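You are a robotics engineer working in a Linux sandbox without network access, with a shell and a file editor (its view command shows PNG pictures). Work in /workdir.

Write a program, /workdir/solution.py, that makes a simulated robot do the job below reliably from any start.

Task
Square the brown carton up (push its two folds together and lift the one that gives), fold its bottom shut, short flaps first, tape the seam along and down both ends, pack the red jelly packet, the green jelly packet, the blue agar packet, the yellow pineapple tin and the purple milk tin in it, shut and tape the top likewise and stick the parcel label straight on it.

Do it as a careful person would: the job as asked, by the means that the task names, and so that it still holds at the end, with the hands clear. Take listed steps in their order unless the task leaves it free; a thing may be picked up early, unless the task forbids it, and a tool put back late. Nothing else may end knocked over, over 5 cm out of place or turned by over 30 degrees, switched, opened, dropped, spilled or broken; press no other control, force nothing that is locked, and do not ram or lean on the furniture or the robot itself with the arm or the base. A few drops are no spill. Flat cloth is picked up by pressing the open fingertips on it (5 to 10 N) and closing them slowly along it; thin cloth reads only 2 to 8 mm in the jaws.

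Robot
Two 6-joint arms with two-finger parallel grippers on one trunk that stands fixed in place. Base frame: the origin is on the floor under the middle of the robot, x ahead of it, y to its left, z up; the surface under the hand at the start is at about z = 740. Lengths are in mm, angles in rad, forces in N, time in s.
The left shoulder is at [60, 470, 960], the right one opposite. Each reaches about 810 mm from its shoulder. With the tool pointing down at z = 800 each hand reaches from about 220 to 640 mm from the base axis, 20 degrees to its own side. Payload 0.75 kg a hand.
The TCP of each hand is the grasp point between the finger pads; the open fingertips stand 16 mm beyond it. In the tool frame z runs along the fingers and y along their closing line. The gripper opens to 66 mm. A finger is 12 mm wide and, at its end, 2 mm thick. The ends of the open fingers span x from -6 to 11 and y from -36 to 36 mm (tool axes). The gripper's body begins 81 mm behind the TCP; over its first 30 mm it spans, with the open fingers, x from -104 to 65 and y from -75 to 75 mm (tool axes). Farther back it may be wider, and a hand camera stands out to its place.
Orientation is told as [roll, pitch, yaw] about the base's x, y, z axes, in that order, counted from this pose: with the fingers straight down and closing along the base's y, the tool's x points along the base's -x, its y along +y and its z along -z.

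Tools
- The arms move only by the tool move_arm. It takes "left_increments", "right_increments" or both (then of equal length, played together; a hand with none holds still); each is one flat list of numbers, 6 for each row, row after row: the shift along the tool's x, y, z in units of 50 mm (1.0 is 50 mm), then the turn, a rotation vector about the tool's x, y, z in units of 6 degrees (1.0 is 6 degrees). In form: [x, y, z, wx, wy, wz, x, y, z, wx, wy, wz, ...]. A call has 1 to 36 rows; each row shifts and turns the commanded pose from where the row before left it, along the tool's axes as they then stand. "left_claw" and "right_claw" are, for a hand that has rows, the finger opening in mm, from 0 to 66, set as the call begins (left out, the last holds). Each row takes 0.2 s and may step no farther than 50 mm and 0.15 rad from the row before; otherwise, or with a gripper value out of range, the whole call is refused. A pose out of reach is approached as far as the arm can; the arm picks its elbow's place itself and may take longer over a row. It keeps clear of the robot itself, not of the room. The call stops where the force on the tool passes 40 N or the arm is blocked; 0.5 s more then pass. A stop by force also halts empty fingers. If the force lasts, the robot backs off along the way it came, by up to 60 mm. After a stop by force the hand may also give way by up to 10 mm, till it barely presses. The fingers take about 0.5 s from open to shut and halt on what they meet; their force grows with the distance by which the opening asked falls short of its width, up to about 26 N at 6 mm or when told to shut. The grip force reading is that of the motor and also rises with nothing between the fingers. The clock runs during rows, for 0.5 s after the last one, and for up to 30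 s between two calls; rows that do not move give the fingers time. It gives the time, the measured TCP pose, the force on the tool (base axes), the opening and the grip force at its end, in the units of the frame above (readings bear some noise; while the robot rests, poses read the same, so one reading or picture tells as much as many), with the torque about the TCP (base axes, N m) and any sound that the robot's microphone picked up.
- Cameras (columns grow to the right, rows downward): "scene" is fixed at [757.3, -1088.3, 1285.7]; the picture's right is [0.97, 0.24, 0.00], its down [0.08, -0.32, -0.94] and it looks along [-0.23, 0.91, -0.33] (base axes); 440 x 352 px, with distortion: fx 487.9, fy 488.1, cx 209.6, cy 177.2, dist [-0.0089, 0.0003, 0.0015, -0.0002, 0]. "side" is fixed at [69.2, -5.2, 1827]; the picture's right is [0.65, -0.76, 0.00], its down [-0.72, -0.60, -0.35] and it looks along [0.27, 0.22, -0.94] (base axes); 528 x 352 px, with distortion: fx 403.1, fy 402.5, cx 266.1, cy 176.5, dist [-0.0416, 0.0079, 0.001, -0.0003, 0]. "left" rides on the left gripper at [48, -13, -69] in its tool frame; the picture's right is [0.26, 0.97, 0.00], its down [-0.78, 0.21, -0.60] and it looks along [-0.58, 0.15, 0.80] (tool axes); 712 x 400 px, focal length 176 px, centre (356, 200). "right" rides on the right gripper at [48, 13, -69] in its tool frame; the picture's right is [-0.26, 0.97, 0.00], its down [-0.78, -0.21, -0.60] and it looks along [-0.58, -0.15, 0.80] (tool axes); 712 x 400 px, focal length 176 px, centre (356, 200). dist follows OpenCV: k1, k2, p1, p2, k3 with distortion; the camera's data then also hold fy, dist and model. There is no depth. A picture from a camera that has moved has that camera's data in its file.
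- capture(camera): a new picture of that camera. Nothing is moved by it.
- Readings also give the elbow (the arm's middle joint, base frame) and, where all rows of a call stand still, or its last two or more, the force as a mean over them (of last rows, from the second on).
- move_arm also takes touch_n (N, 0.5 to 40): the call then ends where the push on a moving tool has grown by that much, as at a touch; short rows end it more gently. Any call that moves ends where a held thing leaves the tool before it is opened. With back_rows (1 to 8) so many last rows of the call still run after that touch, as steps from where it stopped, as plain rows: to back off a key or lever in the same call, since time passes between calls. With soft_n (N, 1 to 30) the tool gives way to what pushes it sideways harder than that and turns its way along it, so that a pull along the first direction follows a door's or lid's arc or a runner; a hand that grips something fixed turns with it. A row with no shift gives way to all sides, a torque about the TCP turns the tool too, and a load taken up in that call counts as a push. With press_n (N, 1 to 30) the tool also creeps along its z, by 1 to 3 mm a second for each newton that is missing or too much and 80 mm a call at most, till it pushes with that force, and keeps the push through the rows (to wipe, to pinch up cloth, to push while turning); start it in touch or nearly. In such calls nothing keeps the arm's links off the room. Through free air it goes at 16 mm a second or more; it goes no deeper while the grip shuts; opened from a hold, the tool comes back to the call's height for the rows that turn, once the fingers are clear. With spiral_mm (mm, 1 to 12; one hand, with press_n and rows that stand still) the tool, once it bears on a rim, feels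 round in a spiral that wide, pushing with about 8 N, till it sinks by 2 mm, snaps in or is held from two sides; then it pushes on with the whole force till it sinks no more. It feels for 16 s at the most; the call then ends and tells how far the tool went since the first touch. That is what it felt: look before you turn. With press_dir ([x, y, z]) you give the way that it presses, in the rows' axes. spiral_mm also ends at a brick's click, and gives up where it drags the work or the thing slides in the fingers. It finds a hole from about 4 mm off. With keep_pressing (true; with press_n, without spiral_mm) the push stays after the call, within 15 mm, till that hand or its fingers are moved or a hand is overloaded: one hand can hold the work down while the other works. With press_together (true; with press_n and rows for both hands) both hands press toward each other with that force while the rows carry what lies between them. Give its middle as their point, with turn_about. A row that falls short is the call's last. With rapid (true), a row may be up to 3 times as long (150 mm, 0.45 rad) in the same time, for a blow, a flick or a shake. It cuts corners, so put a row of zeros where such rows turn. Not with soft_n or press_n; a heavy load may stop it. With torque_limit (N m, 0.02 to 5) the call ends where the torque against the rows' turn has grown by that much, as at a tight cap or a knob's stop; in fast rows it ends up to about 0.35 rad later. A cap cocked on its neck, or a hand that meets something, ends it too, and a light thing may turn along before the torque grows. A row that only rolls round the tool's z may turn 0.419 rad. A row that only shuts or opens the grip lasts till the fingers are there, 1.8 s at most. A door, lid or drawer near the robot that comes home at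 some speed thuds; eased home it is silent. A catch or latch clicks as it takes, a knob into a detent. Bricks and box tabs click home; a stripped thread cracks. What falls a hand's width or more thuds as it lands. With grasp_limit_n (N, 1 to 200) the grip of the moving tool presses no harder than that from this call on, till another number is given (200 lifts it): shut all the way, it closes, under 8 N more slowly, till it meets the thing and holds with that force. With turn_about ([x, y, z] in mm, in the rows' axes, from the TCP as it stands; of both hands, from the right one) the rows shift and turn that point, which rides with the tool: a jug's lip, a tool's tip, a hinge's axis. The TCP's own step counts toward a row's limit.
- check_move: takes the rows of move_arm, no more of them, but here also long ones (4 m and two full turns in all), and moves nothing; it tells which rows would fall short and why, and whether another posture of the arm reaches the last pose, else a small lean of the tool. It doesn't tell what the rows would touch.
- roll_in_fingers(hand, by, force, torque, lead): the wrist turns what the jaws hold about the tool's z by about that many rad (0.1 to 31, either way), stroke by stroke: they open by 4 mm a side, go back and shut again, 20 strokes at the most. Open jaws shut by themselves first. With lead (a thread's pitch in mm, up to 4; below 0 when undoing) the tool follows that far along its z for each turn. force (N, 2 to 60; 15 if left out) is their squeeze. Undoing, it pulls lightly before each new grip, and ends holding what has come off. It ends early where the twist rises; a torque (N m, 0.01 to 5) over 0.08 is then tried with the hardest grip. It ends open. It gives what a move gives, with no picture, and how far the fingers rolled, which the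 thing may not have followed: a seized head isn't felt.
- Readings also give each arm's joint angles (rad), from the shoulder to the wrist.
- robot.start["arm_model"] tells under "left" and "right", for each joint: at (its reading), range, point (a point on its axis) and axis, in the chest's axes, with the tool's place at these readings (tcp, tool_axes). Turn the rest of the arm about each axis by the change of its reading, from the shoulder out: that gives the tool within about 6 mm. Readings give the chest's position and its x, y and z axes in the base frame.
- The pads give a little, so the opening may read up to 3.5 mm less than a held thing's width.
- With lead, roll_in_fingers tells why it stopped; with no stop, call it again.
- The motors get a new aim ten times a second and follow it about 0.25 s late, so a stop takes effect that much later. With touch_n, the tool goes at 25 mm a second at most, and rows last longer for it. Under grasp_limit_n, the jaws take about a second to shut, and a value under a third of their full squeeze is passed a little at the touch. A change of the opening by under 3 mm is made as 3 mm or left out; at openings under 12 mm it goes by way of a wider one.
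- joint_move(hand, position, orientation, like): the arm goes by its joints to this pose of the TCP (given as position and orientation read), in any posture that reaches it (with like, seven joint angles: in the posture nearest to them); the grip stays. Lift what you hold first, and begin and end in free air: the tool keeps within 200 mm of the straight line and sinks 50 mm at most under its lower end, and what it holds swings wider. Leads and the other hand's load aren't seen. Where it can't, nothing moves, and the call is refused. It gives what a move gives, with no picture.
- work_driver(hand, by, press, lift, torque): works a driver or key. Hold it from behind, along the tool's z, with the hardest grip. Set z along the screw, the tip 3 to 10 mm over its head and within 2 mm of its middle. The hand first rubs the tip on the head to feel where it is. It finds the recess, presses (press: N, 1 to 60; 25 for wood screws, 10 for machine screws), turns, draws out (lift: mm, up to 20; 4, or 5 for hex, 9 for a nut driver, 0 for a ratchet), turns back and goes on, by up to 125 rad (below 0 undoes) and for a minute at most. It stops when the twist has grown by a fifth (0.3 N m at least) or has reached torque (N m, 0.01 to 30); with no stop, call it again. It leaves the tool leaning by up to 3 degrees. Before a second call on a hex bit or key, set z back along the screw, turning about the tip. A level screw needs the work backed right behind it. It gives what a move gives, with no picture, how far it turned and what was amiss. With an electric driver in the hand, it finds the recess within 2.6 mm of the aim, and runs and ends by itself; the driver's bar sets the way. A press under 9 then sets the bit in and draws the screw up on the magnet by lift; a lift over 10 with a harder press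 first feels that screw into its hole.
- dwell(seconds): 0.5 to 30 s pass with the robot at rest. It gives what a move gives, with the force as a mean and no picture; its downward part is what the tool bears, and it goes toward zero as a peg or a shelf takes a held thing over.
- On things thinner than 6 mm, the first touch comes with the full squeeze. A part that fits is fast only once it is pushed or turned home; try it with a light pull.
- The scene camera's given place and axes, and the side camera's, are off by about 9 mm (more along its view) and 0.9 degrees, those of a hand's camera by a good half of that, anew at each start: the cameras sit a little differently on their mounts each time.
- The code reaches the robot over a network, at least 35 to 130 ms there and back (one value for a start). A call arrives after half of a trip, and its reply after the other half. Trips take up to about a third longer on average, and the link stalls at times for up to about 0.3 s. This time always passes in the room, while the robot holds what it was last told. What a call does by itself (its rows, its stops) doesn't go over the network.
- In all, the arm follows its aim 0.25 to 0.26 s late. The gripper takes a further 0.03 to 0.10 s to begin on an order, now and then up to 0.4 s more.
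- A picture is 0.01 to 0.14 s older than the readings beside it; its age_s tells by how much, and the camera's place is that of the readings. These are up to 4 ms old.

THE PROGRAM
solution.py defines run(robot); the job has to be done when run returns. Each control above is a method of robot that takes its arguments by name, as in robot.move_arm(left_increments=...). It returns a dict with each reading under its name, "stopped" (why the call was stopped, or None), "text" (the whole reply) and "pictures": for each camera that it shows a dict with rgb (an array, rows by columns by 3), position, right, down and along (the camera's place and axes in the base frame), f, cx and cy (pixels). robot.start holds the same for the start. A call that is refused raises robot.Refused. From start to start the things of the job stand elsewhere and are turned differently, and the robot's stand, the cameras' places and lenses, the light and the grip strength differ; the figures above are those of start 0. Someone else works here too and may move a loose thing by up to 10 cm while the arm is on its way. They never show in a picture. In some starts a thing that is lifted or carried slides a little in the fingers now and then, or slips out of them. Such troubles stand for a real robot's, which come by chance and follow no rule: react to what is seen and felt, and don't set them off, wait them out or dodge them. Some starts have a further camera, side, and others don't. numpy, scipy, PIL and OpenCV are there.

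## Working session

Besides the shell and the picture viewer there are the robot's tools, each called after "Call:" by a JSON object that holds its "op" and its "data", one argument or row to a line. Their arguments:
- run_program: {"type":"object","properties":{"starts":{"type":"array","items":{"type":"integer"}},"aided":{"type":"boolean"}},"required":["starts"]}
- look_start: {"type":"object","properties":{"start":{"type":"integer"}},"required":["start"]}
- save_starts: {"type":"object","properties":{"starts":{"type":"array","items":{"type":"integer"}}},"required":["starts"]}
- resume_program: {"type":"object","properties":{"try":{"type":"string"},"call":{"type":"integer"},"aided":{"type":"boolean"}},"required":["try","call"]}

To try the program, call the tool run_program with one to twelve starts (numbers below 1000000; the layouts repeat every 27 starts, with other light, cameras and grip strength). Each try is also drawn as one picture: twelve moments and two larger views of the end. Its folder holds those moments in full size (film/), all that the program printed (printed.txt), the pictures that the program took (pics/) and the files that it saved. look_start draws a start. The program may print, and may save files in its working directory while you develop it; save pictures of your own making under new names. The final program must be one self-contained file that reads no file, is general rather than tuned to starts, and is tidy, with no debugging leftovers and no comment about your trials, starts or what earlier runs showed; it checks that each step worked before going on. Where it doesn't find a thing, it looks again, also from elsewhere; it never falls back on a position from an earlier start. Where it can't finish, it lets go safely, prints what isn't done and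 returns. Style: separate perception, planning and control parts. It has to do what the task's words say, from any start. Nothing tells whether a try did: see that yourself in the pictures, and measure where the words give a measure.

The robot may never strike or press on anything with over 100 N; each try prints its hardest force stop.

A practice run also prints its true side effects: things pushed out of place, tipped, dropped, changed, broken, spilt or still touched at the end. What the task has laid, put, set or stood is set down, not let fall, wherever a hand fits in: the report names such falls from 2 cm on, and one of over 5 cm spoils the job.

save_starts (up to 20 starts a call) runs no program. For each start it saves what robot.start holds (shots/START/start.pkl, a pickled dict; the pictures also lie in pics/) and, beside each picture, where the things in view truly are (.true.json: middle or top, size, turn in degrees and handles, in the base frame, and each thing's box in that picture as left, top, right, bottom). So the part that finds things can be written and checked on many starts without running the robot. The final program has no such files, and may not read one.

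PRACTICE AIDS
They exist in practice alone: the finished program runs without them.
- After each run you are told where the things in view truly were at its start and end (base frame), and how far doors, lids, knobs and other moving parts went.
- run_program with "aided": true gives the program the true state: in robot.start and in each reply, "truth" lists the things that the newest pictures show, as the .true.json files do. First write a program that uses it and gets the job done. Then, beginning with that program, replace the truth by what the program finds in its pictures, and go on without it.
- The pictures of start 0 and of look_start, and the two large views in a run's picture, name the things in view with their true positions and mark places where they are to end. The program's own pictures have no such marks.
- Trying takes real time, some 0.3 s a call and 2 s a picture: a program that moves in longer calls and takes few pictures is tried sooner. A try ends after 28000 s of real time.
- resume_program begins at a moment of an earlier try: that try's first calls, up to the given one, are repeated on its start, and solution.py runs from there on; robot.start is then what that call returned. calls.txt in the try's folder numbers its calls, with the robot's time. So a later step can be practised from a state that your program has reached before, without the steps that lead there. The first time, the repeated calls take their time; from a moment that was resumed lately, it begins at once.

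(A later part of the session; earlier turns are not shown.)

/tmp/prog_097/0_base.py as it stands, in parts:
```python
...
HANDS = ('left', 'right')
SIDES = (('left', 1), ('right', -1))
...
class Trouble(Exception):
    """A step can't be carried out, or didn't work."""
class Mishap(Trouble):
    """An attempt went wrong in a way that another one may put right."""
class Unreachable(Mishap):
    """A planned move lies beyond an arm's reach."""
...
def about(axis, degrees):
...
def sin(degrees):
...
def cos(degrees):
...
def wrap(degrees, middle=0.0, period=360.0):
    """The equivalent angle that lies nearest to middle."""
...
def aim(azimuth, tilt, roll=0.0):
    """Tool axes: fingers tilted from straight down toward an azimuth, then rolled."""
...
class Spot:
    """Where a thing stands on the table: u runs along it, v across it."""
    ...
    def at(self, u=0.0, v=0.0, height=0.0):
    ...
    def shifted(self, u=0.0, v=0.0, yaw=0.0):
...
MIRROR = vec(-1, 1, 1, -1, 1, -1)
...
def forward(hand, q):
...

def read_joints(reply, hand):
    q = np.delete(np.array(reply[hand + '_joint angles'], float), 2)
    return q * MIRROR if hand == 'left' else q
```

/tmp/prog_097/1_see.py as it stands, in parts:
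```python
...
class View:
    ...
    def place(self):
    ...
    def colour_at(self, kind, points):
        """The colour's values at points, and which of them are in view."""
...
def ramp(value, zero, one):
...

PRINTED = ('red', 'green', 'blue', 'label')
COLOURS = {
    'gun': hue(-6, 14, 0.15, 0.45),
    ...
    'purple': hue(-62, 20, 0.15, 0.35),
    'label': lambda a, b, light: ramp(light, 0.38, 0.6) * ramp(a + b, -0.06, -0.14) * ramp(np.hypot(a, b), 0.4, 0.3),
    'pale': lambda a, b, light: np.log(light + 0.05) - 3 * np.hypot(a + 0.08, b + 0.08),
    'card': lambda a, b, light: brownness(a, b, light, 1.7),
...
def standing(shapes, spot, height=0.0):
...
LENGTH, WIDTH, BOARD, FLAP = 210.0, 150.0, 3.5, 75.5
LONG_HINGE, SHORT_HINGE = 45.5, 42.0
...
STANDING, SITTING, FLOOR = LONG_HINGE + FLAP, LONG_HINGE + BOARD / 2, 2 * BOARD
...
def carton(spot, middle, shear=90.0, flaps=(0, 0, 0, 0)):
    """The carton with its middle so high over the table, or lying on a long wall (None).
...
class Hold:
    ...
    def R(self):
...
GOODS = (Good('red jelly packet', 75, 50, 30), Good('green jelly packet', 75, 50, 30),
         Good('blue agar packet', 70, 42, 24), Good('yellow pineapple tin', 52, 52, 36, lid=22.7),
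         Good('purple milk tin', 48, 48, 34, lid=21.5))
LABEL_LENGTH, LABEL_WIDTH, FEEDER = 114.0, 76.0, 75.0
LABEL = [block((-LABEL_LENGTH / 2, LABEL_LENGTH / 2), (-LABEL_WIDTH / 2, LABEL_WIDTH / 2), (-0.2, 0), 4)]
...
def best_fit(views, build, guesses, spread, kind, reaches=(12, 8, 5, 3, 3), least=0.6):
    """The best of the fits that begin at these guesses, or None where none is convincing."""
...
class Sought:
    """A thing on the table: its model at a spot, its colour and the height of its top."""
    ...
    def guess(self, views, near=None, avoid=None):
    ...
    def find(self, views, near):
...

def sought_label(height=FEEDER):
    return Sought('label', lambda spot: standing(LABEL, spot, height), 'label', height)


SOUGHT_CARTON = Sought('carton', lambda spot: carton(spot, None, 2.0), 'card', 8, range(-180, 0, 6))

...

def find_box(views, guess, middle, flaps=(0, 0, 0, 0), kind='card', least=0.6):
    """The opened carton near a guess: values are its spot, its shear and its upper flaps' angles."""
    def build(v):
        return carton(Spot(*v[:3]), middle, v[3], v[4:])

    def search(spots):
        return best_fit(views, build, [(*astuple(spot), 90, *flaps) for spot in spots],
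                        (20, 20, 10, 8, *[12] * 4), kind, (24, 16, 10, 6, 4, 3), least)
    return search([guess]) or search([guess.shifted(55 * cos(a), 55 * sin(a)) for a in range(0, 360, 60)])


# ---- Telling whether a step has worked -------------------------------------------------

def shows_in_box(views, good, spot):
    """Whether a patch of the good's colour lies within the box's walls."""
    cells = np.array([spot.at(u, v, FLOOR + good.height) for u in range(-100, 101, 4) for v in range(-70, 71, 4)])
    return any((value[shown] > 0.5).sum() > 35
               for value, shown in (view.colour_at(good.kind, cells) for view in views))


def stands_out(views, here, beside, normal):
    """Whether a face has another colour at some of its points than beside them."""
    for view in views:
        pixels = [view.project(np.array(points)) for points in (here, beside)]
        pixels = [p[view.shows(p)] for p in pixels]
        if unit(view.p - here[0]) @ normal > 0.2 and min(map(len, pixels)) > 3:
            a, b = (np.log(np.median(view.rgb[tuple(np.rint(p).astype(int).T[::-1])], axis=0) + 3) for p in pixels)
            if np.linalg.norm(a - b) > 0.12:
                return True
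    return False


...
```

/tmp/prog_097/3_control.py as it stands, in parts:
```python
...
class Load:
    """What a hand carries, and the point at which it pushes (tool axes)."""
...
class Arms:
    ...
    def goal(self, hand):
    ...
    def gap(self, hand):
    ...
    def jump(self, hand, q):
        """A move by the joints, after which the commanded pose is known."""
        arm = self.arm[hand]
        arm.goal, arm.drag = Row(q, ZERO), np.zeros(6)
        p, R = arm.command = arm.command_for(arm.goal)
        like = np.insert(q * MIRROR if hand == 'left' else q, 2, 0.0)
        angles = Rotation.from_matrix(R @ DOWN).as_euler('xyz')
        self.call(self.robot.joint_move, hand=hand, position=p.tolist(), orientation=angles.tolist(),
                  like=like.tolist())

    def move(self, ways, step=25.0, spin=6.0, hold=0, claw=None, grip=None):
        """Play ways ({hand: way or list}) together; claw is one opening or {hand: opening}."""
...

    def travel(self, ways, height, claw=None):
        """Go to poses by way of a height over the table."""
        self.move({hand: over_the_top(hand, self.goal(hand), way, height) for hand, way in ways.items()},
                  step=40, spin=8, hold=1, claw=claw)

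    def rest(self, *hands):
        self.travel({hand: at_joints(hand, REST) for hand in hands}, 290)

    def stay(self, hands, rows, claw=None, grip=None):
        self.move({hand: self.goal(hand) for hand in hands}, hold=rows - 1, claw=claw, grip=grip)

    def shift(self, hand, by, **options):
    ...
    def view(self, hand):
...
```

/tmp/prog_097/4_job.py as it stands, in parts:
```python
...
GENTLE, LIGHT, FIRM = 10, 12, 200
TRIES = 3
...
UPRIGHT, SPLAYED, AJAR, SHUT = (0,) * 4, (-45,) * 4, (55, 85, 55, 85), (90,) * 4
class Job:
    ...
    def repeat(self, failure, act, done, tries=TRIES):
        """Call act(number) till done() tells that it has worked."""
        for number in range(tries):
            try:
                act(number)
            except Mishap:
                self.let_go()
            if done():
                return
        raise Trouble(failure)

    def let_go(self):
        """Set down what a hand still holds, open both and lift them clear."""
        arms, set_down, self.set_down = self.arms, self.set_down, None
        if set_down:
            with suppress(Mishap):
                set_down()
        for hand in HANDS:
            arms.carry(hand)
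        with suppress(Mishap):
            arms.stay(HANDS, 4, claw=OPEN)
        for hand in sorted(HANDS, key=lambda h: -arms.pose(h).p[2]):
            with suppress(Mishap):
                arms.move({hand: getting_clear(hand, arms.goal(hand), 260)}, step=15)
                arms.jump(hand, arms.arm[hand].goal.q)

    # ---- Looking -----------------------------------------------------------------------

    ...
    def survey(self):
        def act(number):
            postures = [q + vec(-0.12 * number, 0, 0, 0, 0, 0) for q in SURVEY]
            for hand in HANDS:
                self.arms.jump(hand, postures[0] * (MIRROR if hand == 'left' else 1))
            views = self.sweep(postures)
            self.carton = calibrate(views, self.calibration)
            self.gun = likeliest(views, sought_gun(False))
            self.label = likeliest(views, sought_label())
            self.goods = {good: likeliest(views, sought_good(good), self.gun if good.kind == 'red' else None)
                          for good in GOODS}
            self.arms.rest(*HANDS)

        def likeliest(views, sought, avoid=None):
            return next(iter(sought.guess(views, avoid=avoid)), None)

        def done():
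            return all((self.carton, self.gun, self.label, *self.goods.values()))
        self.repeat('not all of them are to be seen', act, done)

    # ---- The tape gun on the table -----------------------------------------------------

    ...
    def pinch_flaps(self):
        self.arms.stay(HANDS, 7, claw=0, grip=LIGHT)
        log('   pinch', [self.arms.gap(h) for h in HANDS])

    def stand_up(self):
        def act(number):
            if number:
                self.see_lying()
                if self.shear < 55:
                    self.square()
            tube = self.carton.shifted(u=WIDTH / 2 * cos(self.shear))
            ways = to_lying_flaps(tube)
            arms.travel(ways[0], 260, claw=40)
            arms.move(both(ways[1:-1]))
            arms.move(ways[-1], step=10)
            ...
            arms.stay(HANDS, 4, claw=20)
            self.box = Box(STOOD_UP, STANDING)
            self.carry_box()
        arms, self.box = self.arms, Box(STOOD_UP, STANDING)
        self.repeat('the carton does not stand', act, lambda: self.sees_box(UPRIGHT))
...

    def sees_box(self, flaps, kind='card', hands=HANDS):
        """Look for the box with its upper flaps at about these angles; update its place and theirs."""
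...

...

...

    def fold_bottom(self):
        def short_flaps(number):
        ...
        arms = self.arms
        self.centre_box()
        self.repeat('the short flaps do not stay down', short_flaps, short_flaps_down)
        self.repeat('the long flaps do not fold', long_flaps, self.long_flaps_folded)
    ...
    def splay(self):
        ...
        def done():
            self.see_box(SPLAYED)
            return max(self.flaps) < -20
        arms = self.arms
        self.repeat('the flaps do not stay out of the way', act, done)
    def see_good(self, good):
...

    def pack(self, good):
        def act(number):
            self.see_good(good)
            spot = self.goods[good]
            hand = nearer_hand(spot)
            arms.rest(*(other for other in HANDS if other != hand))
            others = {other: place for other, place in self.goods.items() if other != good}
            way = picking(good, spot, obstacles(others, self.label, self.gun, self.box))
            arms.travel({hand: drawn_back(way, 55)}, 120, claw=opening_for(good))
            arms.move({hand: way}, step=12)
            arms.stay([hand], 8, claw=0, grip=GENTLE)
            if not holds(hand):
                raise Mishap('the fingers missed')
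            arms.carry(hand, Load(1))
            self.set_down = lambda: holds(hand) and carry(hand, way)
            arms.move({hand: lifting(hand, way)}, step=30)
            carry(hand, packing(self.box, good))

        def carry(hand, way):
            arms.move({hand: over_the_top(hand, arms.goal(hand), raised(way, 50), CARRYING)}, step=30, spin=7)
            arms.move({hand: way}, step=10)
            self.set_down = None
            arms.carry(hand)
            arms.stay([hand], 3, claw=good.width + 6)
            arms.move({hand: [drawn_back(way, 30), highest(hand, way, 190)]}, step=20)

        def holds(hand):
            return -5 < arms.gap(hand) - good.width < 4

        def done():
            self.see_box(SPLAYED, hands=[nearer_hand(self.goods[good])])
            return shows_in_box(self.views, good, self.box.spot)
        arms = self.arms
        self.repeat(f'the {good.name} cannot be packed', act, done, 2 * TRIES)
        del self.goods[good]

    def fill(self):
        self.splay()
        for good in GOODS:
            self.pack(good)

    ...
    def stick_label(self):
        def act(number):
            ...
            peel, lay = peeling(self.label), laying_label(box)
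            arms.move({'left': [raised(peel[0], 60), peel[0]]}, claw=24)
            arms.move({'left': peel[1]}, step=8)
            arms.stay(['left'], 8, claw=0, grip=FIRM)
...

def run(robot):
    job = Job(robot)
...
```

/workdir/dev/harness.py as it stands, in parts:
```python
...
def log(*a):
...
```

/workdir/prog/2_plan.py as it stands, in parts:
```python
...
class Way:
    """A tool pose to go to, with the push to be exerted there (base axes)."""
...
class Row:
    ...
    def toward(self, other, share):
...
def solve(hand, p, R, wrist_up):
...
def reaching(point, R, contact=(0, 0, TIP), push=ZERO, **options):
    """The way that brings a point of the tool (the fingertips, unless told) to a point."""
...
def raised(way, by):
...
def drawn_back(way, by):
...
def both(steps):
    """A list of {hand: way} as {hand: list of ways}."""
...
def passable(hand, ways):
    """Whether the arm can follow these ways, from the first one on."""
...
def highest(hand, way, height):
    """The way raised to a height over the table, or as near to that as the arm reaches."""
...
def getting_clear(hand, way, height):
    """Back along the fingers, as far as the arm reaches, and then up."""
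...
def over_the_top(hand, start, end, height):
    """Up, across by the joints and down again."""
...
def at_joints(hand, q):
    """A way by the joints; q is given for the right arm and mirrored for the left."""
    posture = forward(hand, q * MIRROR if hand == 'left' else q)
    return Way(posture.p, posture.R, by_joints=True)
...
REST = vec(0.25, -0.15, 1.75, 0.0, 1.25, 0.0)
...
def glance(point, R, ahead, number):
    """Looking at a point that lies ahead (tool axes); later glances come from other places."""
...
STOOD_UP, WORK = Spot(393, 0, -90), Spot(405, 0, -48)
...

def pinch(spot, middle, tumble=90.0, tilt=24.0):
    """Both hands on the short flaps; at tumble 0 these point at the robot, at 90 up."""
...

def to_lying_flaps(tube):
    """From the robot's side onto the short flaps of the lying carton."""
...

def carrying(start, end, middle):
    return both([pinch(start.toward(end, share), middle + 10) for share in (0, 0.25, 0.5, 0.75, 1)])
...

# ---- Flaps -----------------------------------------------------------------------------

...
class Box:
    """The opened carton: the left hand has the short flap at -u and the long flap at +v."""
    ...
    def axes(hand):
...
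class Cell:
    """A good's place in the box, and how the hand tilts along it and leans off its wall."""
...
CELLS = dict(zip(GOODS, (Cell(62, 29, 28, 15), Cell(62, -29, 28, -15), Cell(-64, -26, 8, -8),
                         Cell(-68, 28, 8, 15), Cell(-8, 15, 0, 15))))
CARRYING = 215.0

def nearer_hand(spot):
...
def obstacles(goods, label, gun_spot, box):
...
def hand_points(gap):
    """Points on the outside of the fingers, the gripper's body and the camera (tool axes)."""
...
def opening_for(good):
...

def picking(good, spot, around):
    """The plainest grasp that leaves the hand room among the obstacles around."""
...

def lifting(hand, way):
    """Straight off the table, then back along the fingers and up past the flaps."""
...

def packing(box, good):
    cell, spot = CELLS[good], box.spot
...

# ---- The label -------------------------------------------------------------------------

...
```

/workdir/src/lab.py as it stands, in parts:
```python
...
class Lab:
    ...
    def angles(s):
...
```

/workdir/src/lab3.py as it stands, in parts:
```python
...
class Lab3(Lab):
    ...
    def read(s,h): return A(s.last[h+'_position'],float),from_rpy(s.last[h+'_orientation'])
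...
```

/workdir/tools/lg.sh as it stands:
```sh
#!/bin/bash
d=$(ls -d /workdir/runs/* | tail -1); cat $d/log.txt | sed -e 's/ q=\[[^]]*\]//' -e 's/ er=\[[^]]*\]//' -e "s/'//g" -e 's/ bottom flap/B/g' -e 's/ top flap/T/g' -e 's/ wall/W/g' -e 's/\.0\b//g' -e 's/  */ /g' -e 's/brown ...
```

```bash
cd /workdir && python3 - <<'E'
def sub(p,old,new,cnt=1):
    s=open(p).read(); assert old in s,(p,old); open(p,'w').write(s.replace(old,new,cnt))
def between(p,a,b,new):
    s=open(p).read(); i=s.index(a); j=s.index(b,i); open(p,'w').write(s[:i]+new+s[j:])
S='prog/1_see.py'; P='prog/2_plan.py'; C='prog/3_control.py'; J='prog/4_job.py'
# --- perception
sub(S,"""PRINTED = ('red', 'green', 'blue', 'label')
""",'''def whiteness(a, b, light):
    """Cool and bright, and not much duller than its like close by, as a sheen on the feeder is."""
    white = ramp(light, 0.38, 0.6) * ramp(a + b, -0.06, -0.14) * ramp(np.hypot(a, b), 0.4, 0.3)
    brightest = cv2.dilate(cv2.blur(light * white, (5, 5)), np.ones((31, 31), np.uint8))
    return white * ramp(light / (brightest + 0.01), 0.55, 0.75)


PRINTED = ('red', 'green', 'blue', 'label')
''')
sub(S,"""    'label': lambda a, b, light: ramp(light, 0.38, 0.6) * ramp(a + b, -0.06, -0.14) * ramp(np.hypot(a, b), 0.4, 0.3),
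""","    'label': whiteness,\n")
between(S,"def sought_label","SOUGHT_CARTON",'''def sought_label(height=FEEDER, yaws=range(-48, 49, 6)):
    return Sought('label', lambda spot: standing(LABEL, spot, height), 'label', height, yaws)


''')
between(S,"def find_box","# ---- Telling",'''def find_box(views, guess, middle, flaps, kind='card'):
    """The opened carton near a guess: values are its spot, its shear and its upper flaps' angles."""
    def build(v):
        return carton(Spot(*v[:3]), middle, v[3], v[4:])

    def search(spots, least):
        return best_fit(views, build, [(*astuple(spot), 90, *flaps) for spot in spots],
                        (20, 20, 10, 8, *[12] * 4), kind, (24, 16, 10, 6, 4, 3), least)
    around = [guess.shifted(50 * cos(a), 50 * sin(a), 15 * cos(3 * a)) for a in range(0, 360, 60)]
    return search([guess], 0.76) or search([guess.shifted(yaw=a) for a in (0, -20, 20)] + around, 0.66)


''')
between(S,"def shows_in_box","def stands_out",'''def shows_in_box(views, good, spot):
    """Whether a solid patch of the good's colour lies within the box's walls."""
    cells = np.array([[spot.at(u, v, FLOOR + good.height) for u in range(-100, 101, 4)] for v in range(-70, 71, 4)])
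    patches = (((value > 0.7) & shown).astype(np.uint8) for value, shown in
               (view.colour_at(good.kind, cells) for view in views))
    return any(cv2.morphologyEx(patch, cv2.MORPH_OPEN, np.ones((3, 3), np.uint8)).sum() > 28 for patch in patches)


''')
# --- planning
between(P,"def pinch(","def to_lying_flaps",'''def pinch(spot, middle, tumble=90.0, tilt=24.0, splay=0.0, beyond=0.0):
    """Both hands on the short flaps, or so far beyond; at tumble 0 these point at the robot, at 90 up."""
    up = about(spot.U, -tumble) @ -spot.V
    ways = {}
    for hand, s in SIDES:
        hinge = spot.at(-s * (LENGTH + BOARD) / 2, 0, middle) + SHORT_HINGE * up
        bent = about(spot.V, s * splay)
        ways[hand] = Way(hinge + (60 + beyond) * bent @ up, bent @ aim(spot.yaw + 90, tilt))
    return ways


''')
between(P,"def carrying(","# ---- Flaps",'''def carrying(start, end, middle, splay):
    return both([pinch(start.toward(end, share), middle + 10, splay=splay) for share in (0, 0.25, 0.5, 0.75, 1)])


def box_glance(spot, top, number=0, afar=False):
    """Both cameras on the box, each from its own side; from afar they leave room to work at it."""
    azimuth, tilt, distance = (84, 42, 330) if afar else (72, 32, 200)
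    return {hand: glance(spot.at(height=top - 40), aim(-s * azimuth, tilt), (-20, 0, distance), number)
            for hand, s in SIDES}


''')
between(P,"CELLS = ","CARRYING",'''CELLS = dict(zip(GOODS, (Cell(62, 33, 28, 19), Cell(62, -33, 28, -19), Cell(-66, -30, 8, -12),
                         Cell(-70, 32, 8, 19), Cell(-12, 15, 0, 15))))
''')
between(P,"def picking(","def lifting",'''def grasps(good, spot):
    """Ways to take a good, each with how far it is from the plainest one."""
    tilt = CELLS[good].tilt
    if good.lid:
        usual = -80 if nearer_hand(spot) == 'left' else -20
        options = [(aim(usual + swivel, tilt), 0, abs(swivel) / 30) for swivel in (0, 20, -20, 40, -40, 60)]
    else:
        options = [(about(spot.U, lean) @ aim(spot.yaw + half_turn, tilt + more), back * cos(half_turn),
                    abs(lean) / 12 + abs(more) / 10 + back / 20 + half_turn / 90)
                   for lean in (0, 10, -10, 20, -20) for more in (0, 10, -10) for back in (0, 10)
                   for half_turn in (0, 180)]
    return [(Way(spot.at(-back, 0, good.height - 1 + 12 * abs(R[2, 1])), R), oddness) for R, back, oddness in options]


def picking(good, spot, around):
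    """The plainest grasp that leaves the hand room among the obstacles around."""
    hand, points = nearer_hand(spot), hand_points(opening_for(good))

    def merit(grasp):
        way, oddness = grasp
        swept = np.vstack([points @ way.R.T + drawn_back(way, by).p for by in (0, 28, 55)])
        return min([7] + [obstacle.distance(swept) for obstacle in around]) - oddness
    for way, _ in sorted(grasps(good, spot), key=merit, reverse=True):
        if passable(hand, [drawn_back(way, 85), way, *lifting(hand, way)]):
            return way
    raise Unreachable(f'the {good.name} lies out of reach')


''')
between(P,"def packing(","# ---- The label",'''def packing(box, good, middle):
    """The way that sets a good into its cell; middle is the good's, in the tool's axes."""
    cell, spot = CELLS[good], box.spot
    height = FLOOR + good.height / 2 + good.width / 2 * sin(abs(cell.lean)) + 3
    return reaching(spot.at(cell.u, cell.v, height), about(spot.U, cell.lean) @ aim(spot.yaw, cell.tilt), middle)


''')
# --- control
between(C,"    def travel(","    def rest(",'''    def travel(self, ways, height, claw=None):
        """Go to poses by way of a height over the table; a wrist that has to flip does so up there."""
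        for hand, way in ways.items():
            if way.wrist_up != self.goal(hand).wrist_up:
                self.move({hand: highest(hand, self.goal(hand), height)})
                above = highest(hand, way, height)
                self.jump(hand, solve(hand, above.p, above.R, above.wrist_up))
        self.move({hand: over_the_top(hand, self.goal(hand), way, height) for hand, way in ways.items()},
                  step=40, spin=8, hold=1, claw=claw)

''')
# --- job
sub(J,"""                arms.move({hand: getting_clear(hand, arms.goal(hand), 260)}, step=15)
                arms.jump(hand, arms.arm[hand].goal.q)
""","""                arms.move({hand: getting_clear(hand, arms.goal(hand), 260)}, step=15)
            with suppress(Mishap):
                arms.jump(hand, for_hand(hand, REST))
""")
sub(J,"self.arms.jump(hand, postures[0] * (MIRROR if hand == 'left' else 1))","self.arms.jump(hand, for_hand(hand, postures[0]))")
sub('prog/0_base.py',"""def read_joints(reply, hand):
    q = np.delete(np.array(reply[hand + '_joint angles'], float), 2)
    return q * MIRROR if hand == 'left' else q
""",'''def for_hand(hand, q):
    """The left arm's joint angles are the right one's, mirrored."""
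    return q * MIRROR if hand == 'left' else q


def read_joints(reply, hand):
    return for_hand(hand, np.delete(np.array(reply[hand + '_joint angles'], float), 2))
''')
sub(P,"forward(hand, q * MIRROR if hand == 'left' else q)","forward(hand, for_hand(hand, q))")
sub(C,"np.insert(q * MIRROR if hand == 'left' else q, 2, 0.0)","np.insert(for_hand(hand, q), 2, 0.0)")
sub(J,"""        log('   pinch', [self.arms.gap(h) for h in HANDS])
""","""        if min(map(self.arms.gap, HANDS)) < BOARD / 3:
            raise Mishap('the fingers missed a flap')
""")
sub(J,"""            self.box = Box(STOOD_UP, STANDING)
            self.carry_box()
""","""            self.box = Box(STOOD_UP, STANDING)
            self.carry_box(0)
""")
between(J,"    def sees_box(","    def fold_bottom",'''    def sees_box(self, flaps, kind='card', hands=HANDS, afar=False):
        """Look for the box with its upper flaps at about these angles; update its place and theirs."""
        box = self.box
        top = box.top + FLAP * max(0, cos(min(np.abs(flaps))))

        def glances(number):
            ways = box_glance(box.spot, top, number, afar)
            return {hand: ways[hand] for hand in hands}
        found = self.search(lambda views: find_box(views, box.spot, box.middle, flaps, kind), glances, top + 45)
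        if found:
            self.box, self.flaps = replace(box, spot=found.spot), found.values[4:]
        return bool(found)

    def see_box(self, *looks, **options):
        if not self.sees_box(*looks, **options):
            raise Trouble('the box is not to be found')

    def carry_box(self, splay):
        """The fingers stand open astride the short flaps: take the box to the work place."""
        arms, start, middle = self.arms, self.box.spot, self.box.middle
        arms.move(pinch(start, middle, splay=splay))
        self.pinch_flaps()
        arms.move(carrying(start, WORK, middle, splay), step=10)
        self.box = Box(WORK, middle)
        arms.move(pinch(WORK, middle - 2, splay=splay), step=5)
        arms.stay(HANDS, 4, claw=30)
        arms.move(pinch(WORK, middle, splay=splay, beyond=45))

    def box_is_near(self, distance, angle):
        return self.box.spot.distance(WORK) < distance and abs(self.box.spot.yaw - WORK.yaw) < angle

    def centre_box(self, flaps, distance=18, angle=6):
        """Bring the open box back to the work place if it has strayed from it."""
        def act(number):
            box, splay = self.box, np.mean(self.flaps[1::2])
            self.arms.travel(pinch(box.spot, box.middle, splay=splay, beyond=50), box.top + 120, claw=44)
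            self.carry_box(splay)

        def done():
            self.see_box(flaps)
            return self.box_is_near(distance, angle)
        if not self.box_is_near(distance, angle):
            self.repeat('the box cannot be brought to the work place', act, done)

''')
sub(J,"""        self.centre_box()
        self.repeat('the short""","""        self.centre_box(UPRIGHT)
        self.repeat('the short""")
sub(J,"""act, done)
        self.centre_box()
""","""act, done)
        self.centre_box(UPRIGHT)
""")
between(J,"    def pack(","    def fill(",'''    def pack(self, good):
        def act(number):
            self.centre_box(SPLAYED, 30, 9)
            self.see_good(good)
            spot = self.goods[good]
            hand = nearer_hand(spot)
            others = {other: place for other, place in self.goods.items() if other != good}
            way = picking(good, spot, obstacles(others, self.label, self.gun, self.box))
            middle = way.R.T @ (spot.at(height=good.height / 2) - way.p) * (1, 0, 1)
            arms.travel({hand: drawn_back(way, 55)}, 120, claw=opening_for(good))
            arms.move({hand: way}, step=9)
            arms.stay([hand], 8, claw=0, grip=GENTLE)
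            check_hold(hand)
            arms.carry(hand, Load(1))
            self.set_down = lambda: carry(hand, way)
            arms.move({hand: lifting(hand, way)}, step=30)
            self.see_box(SPLAYED, hands=[other for other in HANDS if other != hand], afar=True)
            if not self.box_is_near(45, 14):
                raise Mishap('the box has moved')
            carry(hand, packing(self.box, good, middle))

        def carry(hand, way):
            check_hold(hand)
            arms.move({hand: over_the_top(hand, arms.goal(hand), raised(way, 50), CARRYING)}, step=30, spin=7)
            arms.move({hand: way}, step=10)
            self.set_down = None
            arms.carry(hand)
            arms.stay([hand], 3, claw=good.width + 6)
            arms.move({hand: [drawn_back(way, 30), highest(hand, way, 190)]}, step=20)

        def check_hold(hand):
            if not -6 < arms.gap(hand) - good.width < 9:
                raise Mishap(f'the fingers do not hold the {good.name}')

        def done():
            self.see_box(SPLAYED, hands=[nearer_hand(self.goods[good])])
            return shows_in_box(self.views, good, self.box.spot)
        arms = self.arms
        self.repeat(f'the {good.name} cannot be packed', act, done, 2 * TRIES)
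        del self.goods[good]

''')
sub(J,"""        self.see_box(SPLAYED)
        self.repeat('the flaps do not fold'""","""        self.see_box(SPLAYED)
        self.centre_box(SPLAYED, 26, 6)
        self.repeat('the flaps do not fold'""")
sub(J,"""            arms.move({'left': [raised(peel[0], 60), peel[0]]}, claw=24)
""","""            arms.travel({'left': peel[0]}, 170, claw=24)
""")
between(J,"""        def done():
            box = self.box
            self.stuck""","def run(",'''        def stuck():
            box = self.box
            sought = sought_label(box.top, range(-90, 90, 6))
            return self.search(lambda views: sought.find(views, box.spot),
                               lambda n: {'right': box_glance(box.spot, box.top, n)['right']}, box.top + 100, TRIES)
        arms = self.arms
        self.see_box(SHUT, 'taped card')
        arms.rest('right')
        label = self.repeat('the label is not on the box', act, stuck)
        arms.rest(*HANDS)
        if abs(wrap(label.yaw - self.box.spot.yaw, 0, 180)) > 10:
            raise Trouble('the label sticks askew')


''')
sub(J,'''        """Call act(number) till done() tells that it has worked."""''','''        """Call act(number) till done() tells that it has worked, and give what that told."""''')
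sub(J,"""            if done():
                return
        raise""","""            result = done()
            if result:
                return result
        raise""")
E
python3 dev/dry.py "park_gun square stand_up fold_bottom tape1 turn_box fill fold_top tape2 return_gun stick_label" 2>&1 | tail -30
```

```text
Traceback (most recent call last):
  File "/workdir/dev/dry.py", line 53, in <module>
    try: getattr(job,name.rstrip('12'))()
         ~~~~~~~~~~~~~~~~~~~~~~~~~~~~~~^^
  File "/workdir/prog/4_job.py", line 601, in stick_label
    label = self.repeat('the label is not on the box', act, stuck)
  File "/workdir/prog/4_job.py", line 38, in repeat
    act(number)
    ~~~^^^^^^^^
  File "/workdir/prog/4_job.py", line 580, in act
    arms.travel({'left': peel[0]}, 170, claw=24)
    ~~~~~~~~~~~^^^^^^^^^^^^^^^^^^^^^^^^^^^^^^^^^
  File "/workdir/prog/3_control.py", line 137, in travel
    self.jump(hand, solve(hand, above.p, above.R, above.wrist_up))
    ~~~~~~~~~^^^^^^^^^^^^^^^^^^^^^^^^^^^^^^^^^^^^^^^^^^^^^^^^^^^^^
  File "/workdir/prog/3_control.py", line 114, in jump
    self.call(self.robot.joint_move, hand=hand, position=p.tolist(), orientation=angles.tolist(),
              ^^^^^^^^^^
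AttributeError: 'DryArms' object has no attribute 'robot'
```

```bash
cd /workdir && wc -l prog/*.py && cat dev/dry.py dev/dryjob.py && cat dev/go.sh dev/build.sh dev/lg.sh
```

```text
  174 prog/0_base.py
  666 prog/1_see.py
  646 prog/2_plan.py
  157 prog/3_control.py
  618 prog/4_job.py
 2261 total
"""Plays the job on a perfect robot with nominal perception, for reach and clearance."""
exec(open('/workdir/dev/lib.py').read())
def layout(s):
    T={}
    for f in glob.glob(f'/workdir/shots/{s}/pics/*.true.json'):
        d=json.load(open(f)); d=d if isinstance(d,list) else d.get('things',d)
        for t in d: T[t['name']]=t
    S=lambda t,dy=0:Spot(*t['centre'][:2],t['yaw']+dy)
    tin=S(T['purple milk tin']); y0=min(range(-365,-160,50),key=lambda y:abs(y-130-tin.y))
    return dict(goods={g:replace(S(T[g.name]),yaw=0) if g.lid else S(T[g.name]) for g in GOODS},label=S(T['parcel label'],90),
        gun=Spot(510 if tin.x>415 else 460,y0,10).shifted(v=-17),carton=S(T['brown carton']) if 'brown carton' in T else Spot(460,y0+335,-90))
class DryArms(Arms):
    def __init__(s,cal):
        s.arm={h:Arm(h,cal) for h in HANDS}; s.trace=[]; s.tag=''; s.sounds=[]; s.claw=dict.fromkeys(HANDS,66); s.calls=0
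        for h in HANDS: s.arm[h].goal=Row(REST*(MIRROR if h=='left' else 1),ZERO)
    def pose(s,h): return forward(h,s.arm[h].goal.q)
    def gap(s,h): return s.claw[h]
    def view(s,h): s.calls+=1
    def wait(s,t): pass
    def move(s,ways,step=25.,spin=6.,hold=0,claw=None,grip=None):
        if claw is not None: s.claw.update(claw if isinstance(claw,dict) else dict.fromkeys(ways,claw))
        s.calls+=1; f=sys._getframe(); ln=[]
        while f: ln+=[f.f_lineno]*('4_job' in f.f_code.co_filename); f=f.f_back
        for row in plan_rows({h:s.arm[h].goal for h in ways},ways,step,spin):
            for h in ways: s.arm[h].goal=row[h]
            s.trace.append((s.tag,ln,{h:s.arm[h].goal.q for h in HANDS},dict(s.claw)))
exec(open('/workdir/dev/dryjob.py').read())
def hull(g):
    f=[(x,y*(g/2+t),z) for x in(-6,6) for y in(-1,1) for z,t in((16,2),(0,8),(-20,20),(-40,28))]
    return np.array(f+[(x,y,z) for x in(-30,0,30) for y in(-75,0,75) for z in(-81,-110)]+[(-104,y,z) for y in(-30,30) for z in(-85,-130)]+[(65,y,z) for y in(-30,30) for z in(-62,-110)]+[(x,y,z) for x in(-35,35) for y in(-35,35) for z in(-160,-220)],float)
def clear(job,L):
    out={}
    for tag,n,q,claw in job.arms.trace:
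        P={h:forward(h,q[h]) for h in HANDS}; H={h:hull(claw[h])@P[h].R.T+P[h].p for h in HANDS}
        def note(k,v):
            if v<out.get((tag,k),(1e9,))[0]: out[tag,k]=(v,n)
        note('hands',np.linalg.norm(H['left'][:,None]-H['right'],axis=2).min()-10)
        for h in HANDS:
            note(h[0]+' reach',590-np.linalg.norm(P[h].pivots[3]-SHOULDER[h]))
            def boxd(S,half,top): d=np.abs((H[h]-S.at())@about(Z,S.yaw)-[0,0,top/2])-[*half,top/2]; return (np.linalg.norm(np.maximum(d,0),axis=1)+np.minimum(d.max(1),0)).min()
            if 'label' not in tag: note(h[0]+' feeder',boxd(L['label'].shifted(u=12),(72,60),76))
            if tag in BEFORE:
                for g,S in L['goods'].items(): note(h[0]+' '+g.kind,boxd(S,(g.length/2,g.width/2),g.height))
            note(h[0]+' leaflet',(668+(H[h][:,2]-740)*.36-H[h][:,0])[H[h][:,2]<1015].min(initial=999))
            note(h[0]+' platform',boxd(Spot(100,0,0),(100,600),120))
    return out
if __name__=='__main__':
    worst={}
    for s in range(27):
        L=layout(s); job=DryJob(L)
        for name in sys.argv[1].split():
            job.arms.tag=name
            try: getattr(job,name.rstrip('12'))()
            except Trouble as e:
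                import traceback; fr=[f for f in traceback.extract_tb(e.__traceback__) if '4_job' in f.filename]
                print(s,name,e,[f.lineno for f in fr]); break
        for k,(v,n) in clear(job,L).items():
            if v<worst.get(k,(1e9,))[0]: worst[k]=(v,s,n)
    for k,v in worst.items():
        if v[0]<15: print(k,'%.0f layout %d line %s'%v)
    print('calls',job.arms.calls,'rows',len(job.arms.trace))
BEFORE='park_gun bring_carton square stand_up fold_bottom tape1 turn_box splay'.split()
def find_box(views,guess,middle,flaps=(0,0,0,0),*a,**k): return Fit(np.r_[astuple(guess),90,flaps],ZERO,1,99)
def find_lying(views,near,shear): return Fit(np.r_[astuple(near),shear],ZERO,1,99)
def find_gun(views,near,flipped): return near,flipped
Sought.find=lambda s,views,near:near
def best_fit(views,build,guesses,*a,**k): return Fit(np.array(list(guesses)[0],float),ZERO,1,99)
shows_in_box=seam_is_taped=ends_are_taped=lambda *a:True
shows_tape=lambda *a:False
class DryJob(Job):
    def __init__(s,L):
        globals()['Arms']=lambda r,c:DryArms(c); Job.__init__(s,None); s.__dict__.update(L); s.goods=dict(s.goods)
    def holds_gun(s): return True
    def span(s): return 360 if np.linalg.norm(s.arms.arm['left'].goal.push)<16 else 300
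    def look(s,ways,height=0):
        try: return Job.look(s,ways,height)
        except Unreachable as e: print('   look:',s.arms.tag,e); raise
    def let_go(s): raise Trouble('let go: %r'%sys.exc_info()[1])
def find_good(views,good,near): return near
DryArms.gap=lambda s,h: s.fake
DryArms.fake=3
_pack=Job.pack
def pack(s,g): s.arms.fake=g.width; _pack(s,g); s.arms.fake=3
Job.pack=pack
log=lambda *a:None
#!/bin/bash
# go.sh "last stage or list" "peek stages" [experiment file]: resumes by itself from the matching saved state
cd /workdir
cat > /tmp/go.py <<Q
PEEK = set('$2'.split()); WATCH = '$WATCH'.split()
ALL = 'survey park_gun square stand_up fold_bottom tape1 turn_box fill fold_top tape2 return_gun stick_label'.split()
STAGES = '$1'.split()
if len(STAGES) == 1 and STAGES[0] in ALL: STAGES = ALL[:ALL.index(STAGES[0]) + 1]
def variant():
    n = int(open('/tmp/variant').read()); open('/tmp/variant', 'w').write(str(n + 1)); log('variant', n); return n
$([ -n "$3" ] && cat $3)
def run(robot): develop(robot, STAGES)
Q
echo ${V:-0} > /tmp/variant
dev/build.sh dev/harness.py /tmp/go.py
#!/bin/bash
cd /workdir; cat prog/[0-9]_*.py "$@" > solution.py; python3 -m py_compile solution.py && wc -l solution.py
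#!/bin/bash
# lg.sh run [start] [stage pattern]
for d in /workdir/runs/$(printf %03d $1)_start${2:-*}; do echo "== ${d##*/}"; awk -v p="${3:-.}" '/^#/{on=($2~p)} on||/^TROUBLE/' $d/log.txt | sed -E 's/^(#[0-9]+) [a-z_0-9]+ /\1 /; s/ +$//' | cut -c1-${W:-175}; done
```

```bash
cd /workdir && cat prog/0_base.py prog/3_control.py
```

```text
"""Square up, fold, tape, pack and label a carton with two arms.

Lengths are in mm, forces in N, joint angles in rad and all other angles in degrees.
The file has five parts: geometry, perception, planning, control and the job.
"""
from contextlib import suppress
from dataclasses import astuple, dataclass, field, replace
from typing import Callable

import cv2
import numpy as np
from scipy.ndimage import map_coordinates
from scipy.spatial.transform import Rotation

# ======================================================================================
# Geometry
# ======================================================================================

DEG = np.pi / 180
X, Y, Z = np.eye(3)
ZERO = np.zeros(3)
HANDS = ('left', 'right')
SIDES = (('left', 1), ('right', -1))
TABLE = 740.0
DOWN = np.diag([-1.0, 1.0, -1.0])


class Trouble(Exception):
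    """A step can't be carried out, or didn't work."""


class Mishap(Trouble):
    """An attempt went wrong in a way that another one may put right."""


class Unreachable(Mishap):
    """A planned move lies beyond an arm's reach."""


def vec(*values):
    return np.array(values, float)


def unit(v):
    return v / np.linalg.norm(v)


def turn(rotvec):
    return cv2.Rodrigues(np.asarray(rotvec, float))[0]


def about(axis, degrees):
    return turn(axis * degrees * DEG)


def rotvec(R):
    return Rotation.from_matrix(R).as_rotvec()


def sin(degrees):
    return np.sin(degrees * DEG)


def cos(degrees):
    return np.cos(degrees * DEG)


def heading(v):
    return np.arctan2(v[1], v[0]) / DEG


def wrap(degrees, middle=0.0, period=360.0):
    """The equivalent angle that lies nearest to middle."""
    return middle + (degrees - middle + period / 2) % period - period / 2


def aim(azimuth, tilt, roll=0.0):
    """Tool axes: fingers tilted from straight down toward an azimuth, then rolled."""
    return about(Z, azimuth) @ about(Y, -tilt) @ DOWN @ about(Z, roll)


@dataclass(frozen=True)
class Spot:
    """Where a thing stands on the table: u runs along it, v across it."""
    x: float
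    y: float
    yaw: float

    @property
    def U(self):
        return vec(cos(self.yaw), sin(self.yaw), 0)

    @property
    def V(self):
        return vec(-sin(self.yaw), cos(self.yaw), 0)

    def at(self, u=0.0, v=0.0, height=0.0):
        return vec(self.x, self.y, TABLE + height) + u * self.U + v * self.V

    def local(self, point):
        return about(Z, -self.yaw) @ (point - self.at())

    def shifted(self, u=0.0, v=0.0, yaw=0.0):
        return Spot(*self.at(u, v)[:2], self.yaw + yaw)

    def toward(self, other, share):
        return Spot(self.x + (other.x - self.x) * share, self.y + (other.y - self.y) * share,
                    self.yaw + (other.yaw - self.yaw) * share)

    def distance(self, other):
        return np.hypot(self.x - other.x, self.y - other.y)


SHOULDER = {'left': vec(60, 470, 960), 'right': vec(60, -470, 960)}
JOINT_LOW = vec(-3.054, -1.815, 0.42, -3.054, -1.832, -3.054)
JOINT_HIGH = vec(3.054, 1.2217, 3.106, 3.054, 2.199, 3.054)
MIRROR = vec(-1, 1, 1, -1, 1, -1)
UPPER_ARM, FOREARM, HAND_LENGTH, ELBOW_OFFSET = 305.9, 300.0, 199.8, 0.196
FLANGE = np.array([[0, 0, 1.0], [0, 1, 0], [-1, 0, 0]])
TIP = 16.0


@dataclass
class Posture:
    """An arm at given joint angles."""
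    p: np.ndarray
    R: np.ndarray
    axes: np.ndarray
    pivots: np.ndarray

    def jacobian(self, point):
        """How a point on the tool shifts, and the tool turns, with each joint."""
        return np.vstack([np.cross(self.axes, point - self.pivots).T, self.axes.T])


def forward(hand, q):
    base = turn(Z * q[0])
    lean = q[1] + ELBOW_OFFSET
    shoulder = SHOULDER[hand]
    elbow = shoulder + base @ vec(np.sin(lean), 0, np.cos(lean)) * UPPER_ARM
    forearm = base @ turn(Y * (q[1] + q[2] - np.pi / 2))
    wrist = elbow + FOREARM * forearm[:, 0]
    rolled = forearm @ turn(X * q[3])
    R = rolled @ turn(Y * q[4]) @ turn(X * q[5]) @ FLANGE
    axes = np.array([Z, base[:, 1], base[:, 1], forearm[:, 0], rolled[:, 1], R[:, 2]])
    pivots = np.array([shoulder, shoulder, elbow, wrist, wrist, wrist])
    return Posture(wrist + HAND_LENGTH * R[:, 2], R, axes, pivots)


def inverse(hand, p, R, wrist_up=False):
    """Joint angles for a tool pose, or None where it is out of reach."""
    d = p - HAND_LENGTH * R[:, 2] - SHOULDER[hand]
    c = (d @ d - UPPER_ARM ** 2 - FOREARM ** 2) / (2 * UPPER_ARM * FOREARM)
    if abs(c) > 1:
        return None
    bend = np.arccos(c)
    q0 = np.arctan2(d[1], d[0])
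    q1 = (np.arctan2(np.hypot(d[0], d[1]), d[2]) - ELBOW_OFFSET
          - np.arctan2(FOREARM * np.sin(bend), UPPER_ARM + FOREARM * c))
    q2 = bend + ELBOW_OFFSET
    M = (turn(Z * q0) @ turn(Y * (q1 + q2 - np.pi / 2))).T @ R @ FLANGE.T
    s = -1 if wrist_up else 1
    q = vec(q0, q1, q2, np.arctan2(s * M[1, 0], -s * M[2, 0]),
            s * np.arccos(np.clip(M[0, 0], -1, 1)), np.arctan2(s * M[0, 1], s * M[0, 2]))
    return q if np.all(q > JOINT_LOW + 0.02) and np.all(q < JOINT_HIGH - 0.02) else None


def for_hand(hand, q):
    """The left arm's joint angles are the right one's, mirrored."""
    return q * MIRROR if hand == 'left' else q


def read_joints(reply, hand):
    return for_hand(hand, np.delete(np.array(reply[hand + '_joint angles'], float), 2))

# ======================================================================================
# Control
# ======================================================================================

JOINT_STIFFNESS = vec(75, 270, 200, 75, 150, 11) * 1000
MAX_ROWS = 36


class Stopped(Mishap):
    """The robot refused a move or ended it early."""


@dataclass
class Load:
    """What a hand carries, and the point at which it pushes (tool axes)."""
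    weight: float = 0.0
    middle: np.ndarray = field(default_factory=ZERO.copy)
    contact: np.ndarray = field(default_factory=ZERO.copy)


class Arm:
    """Turns true joint angles and wanted pushes into commands for one soft arm."""

    def __init__(self, hand, calibration):
        self.hand = hand
        self.calibration = calibration
        self.load = Load()
        self.command = self.goal = self.drag = None

    def true_joints(self, reply):
        return read_joints(reply, self.hand) + self.calibration.joints(self.hand)

    def reset(self, reply):
        """After a stop the arm is told to stay where it is."""
        self.goal, self.drag = Row(self.true_joints(reply), ZERO), np.zeros(6)
        self.command = self.command_for(self.goal)

    def lead(self, posture, q):
        """How far the command has to lie ahead to make up for sag and friction."""
        upper, fore = np.sin(q[1] + ELBOW_OFFSET), np.sin(q[1] + q[2])
        along = posture.axes @ np.cross(Z, posture.R[:, 2])
        across = posture.axes @ np.cross(Z, posture.R[:, 0])
        sag = vec(0, -17.3 * upper - 8.9 * fore - 3.4 * along[1], -6.9 * fore - 4.9 * along[2],
                  -6.8 * along[3] + 3.4 * across[3], -4.2 * along[4] + 2 * across[4], 0)
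        friction = vec(2, 6.5 + 13 * abs(upper), 7 + 2 * along[2], 3.5, 3.5, 3.5)
        return (sag + friction * self.drag) / 1000

    def command_for(self, row):
        posture = forward(self.hand, row.q)
        lift = self.load.weight * Z
        torque = (np.cross(posture.R @ self.load.contact, row.push)
                  + np.cross(posture.R @ self.load.middle, lift))
        give = posture.jacobian(posture.p).T @ np.r_[row.push + lift, torque] / JOINT_STIFFNESS
        q = row.q - self.calibration.joints(self.hand) + self.lead(posture, row.q) + give
        aimed = forward(self.hand, q)
        return aimed.p, aimed.R

    def advance(self, row):
        """The shift and turn, in the robot's units, that lead on to this row."""
        self.drag = np.clip(self.drag + (row.q - self.goal.q) / 0.004, -1, 1)
        (p0, R0), (p1, R1) = self.command, self.command_for(row)
        shift, spin = R0.T @ (p1 - p0), rotvec(R0.T @ R1)
        shift *= min(1, 49.5 / max(np.linalg.norm(shift), 1e-9))
        spin *= min(1, 0.148 / max(np.linalg.norm(spin), 1e-9))
        self.command, self.goal = (p0 + R0 @ shift, R0 @ turn(spin)), row
        return [*(shift / 50), *(spin / (6 * DEG))]


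class Arms:
    """Both arms: plays planned ways and tells how they went."""

    def __init__(self, robot, calibration):
        self.robot = robot
        self.reply = robot.start
        self.arm = {hand: Arm(hand, calibration) for hand in HANDS}
        self.reset()

    def reset(self):
        for arm in self.arm.values():
            arm.reset(self.reply)

    def call(self, control, **arguments):
        try:
            self.reply = control(**arguments)
            reason = self.reply['stopped'] or next((key for key in self.reply if 'out of reach' in key), None)
        except self.robot.Refused as refusal:
            reason = f'refused: {refusal}'
        if reason:
            self.reset()
            raise Stopped(reason)

    def pose(self, hand):
        return forward(hand, self.arm[hand].true_joints(self.reply))

    def goal(self, hand):
        row = self.arm[hand].goal
        posture = forward(hand, row.q)
        return Way(posture.p, posture.R, row.push, wrist_up=row.q[4] < 0)

    def gap(self, hand):
        return self.reply[hand + '_finger_gap']

    def carry(self, hand, load=None):
        self.arm[hand].load = load or Load()

    def jump(self, hand, q):
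        """A move by the joints, after which the commanded pose is known."""
        arm = self.arm[hand]
        arm.goal, arm.drag = Row(q, ZERO), np.zeros(6)
        p, R = arm.command = arm.command_for(arm.goal)
        like = np.insert(for_hand(hand, q), 2, 0.0)
        angles = Rotation.from_matrix(R @ DOWN).as_euler('xyz')
        self.call(self.robot.joint_move, hand=hand, position=p.tolist(), orientation=angles.tolist(),
                  like=like.tolist())

    def move(self, ways, step=25.0, spin=6.0, hold=0, claw=None, grip=None):
        """Play ways ({hand: way or list}) together; claw is one opening or {hand: opening}."""
        rows = plan_rows({hand: self.arm[hand].goal for hand in ways}, ways, step, spin)
        options = {} if grip is None else {'grasp_limit_n': grip}
        if claw is not None:
            openings = claw if isinstance(claw, dict) else dict.fromkeys(ways, claw)
            options.update({hand + '_claw': float(gap) for hand, gap in openings.items()})
        rows += rows[-1:] * hold
        for first in range(0, len(rows), MAX_ROWS):
            for hand in ways:
                options[hand + '_increments'] = [float(x) for row in rows[first:first + MAX_ROWS]
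                                                 for x in self.arm[hand].advance(row[hand])]
            self.call(self.robot.move_arm, **options)

    def travel(self, ways, height, claw=None):
        """Go to poses by way of a height over the table; a wrist that has to flip does so up there."""
        for hand, way in ways.items():
            if way.wrist_up != self.goal(hand).wrist_up:
                self.move({hand: highest(hand, self.goal(hand), height)})
                above = highest(hand, way, height)
                self.jump(hand, solve(hand, above.p, above.R, above.wrist_up))
        self.move({hand: over_the_top(hand, self.goal(hand), way, height) for hand, way in ways.items()},
                  step=40, spin=8, hold=1, claw=claw)

    def rest(self, *hands):
        self.travel({hand: at_joints(hand, REST) for hand in hands}, 290)

    def stay(self, hands, rows, claw=None, grip=None):
        self.move({hand: self.goal(hand) for hand in hands}, hold=rows - 1, claw=claw, grip=grip)

    def shift(self, hand, by, **options):
        goal = self.goal(hand)
        self.move({hand: replace(goal, p=goal.p + by, push=ZERO)}, **options)

    def wait(self, seconds):
        self.call(self.robot.dwell, seconds=seconds)

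    def view(self, hand):
        picture = self.robot.capture(camera=hand)['pictures'][hand]
        return View(hand, read_joints(self.reply, hand), self.gap(hand), picture, self.arm[hand].calibration)
```

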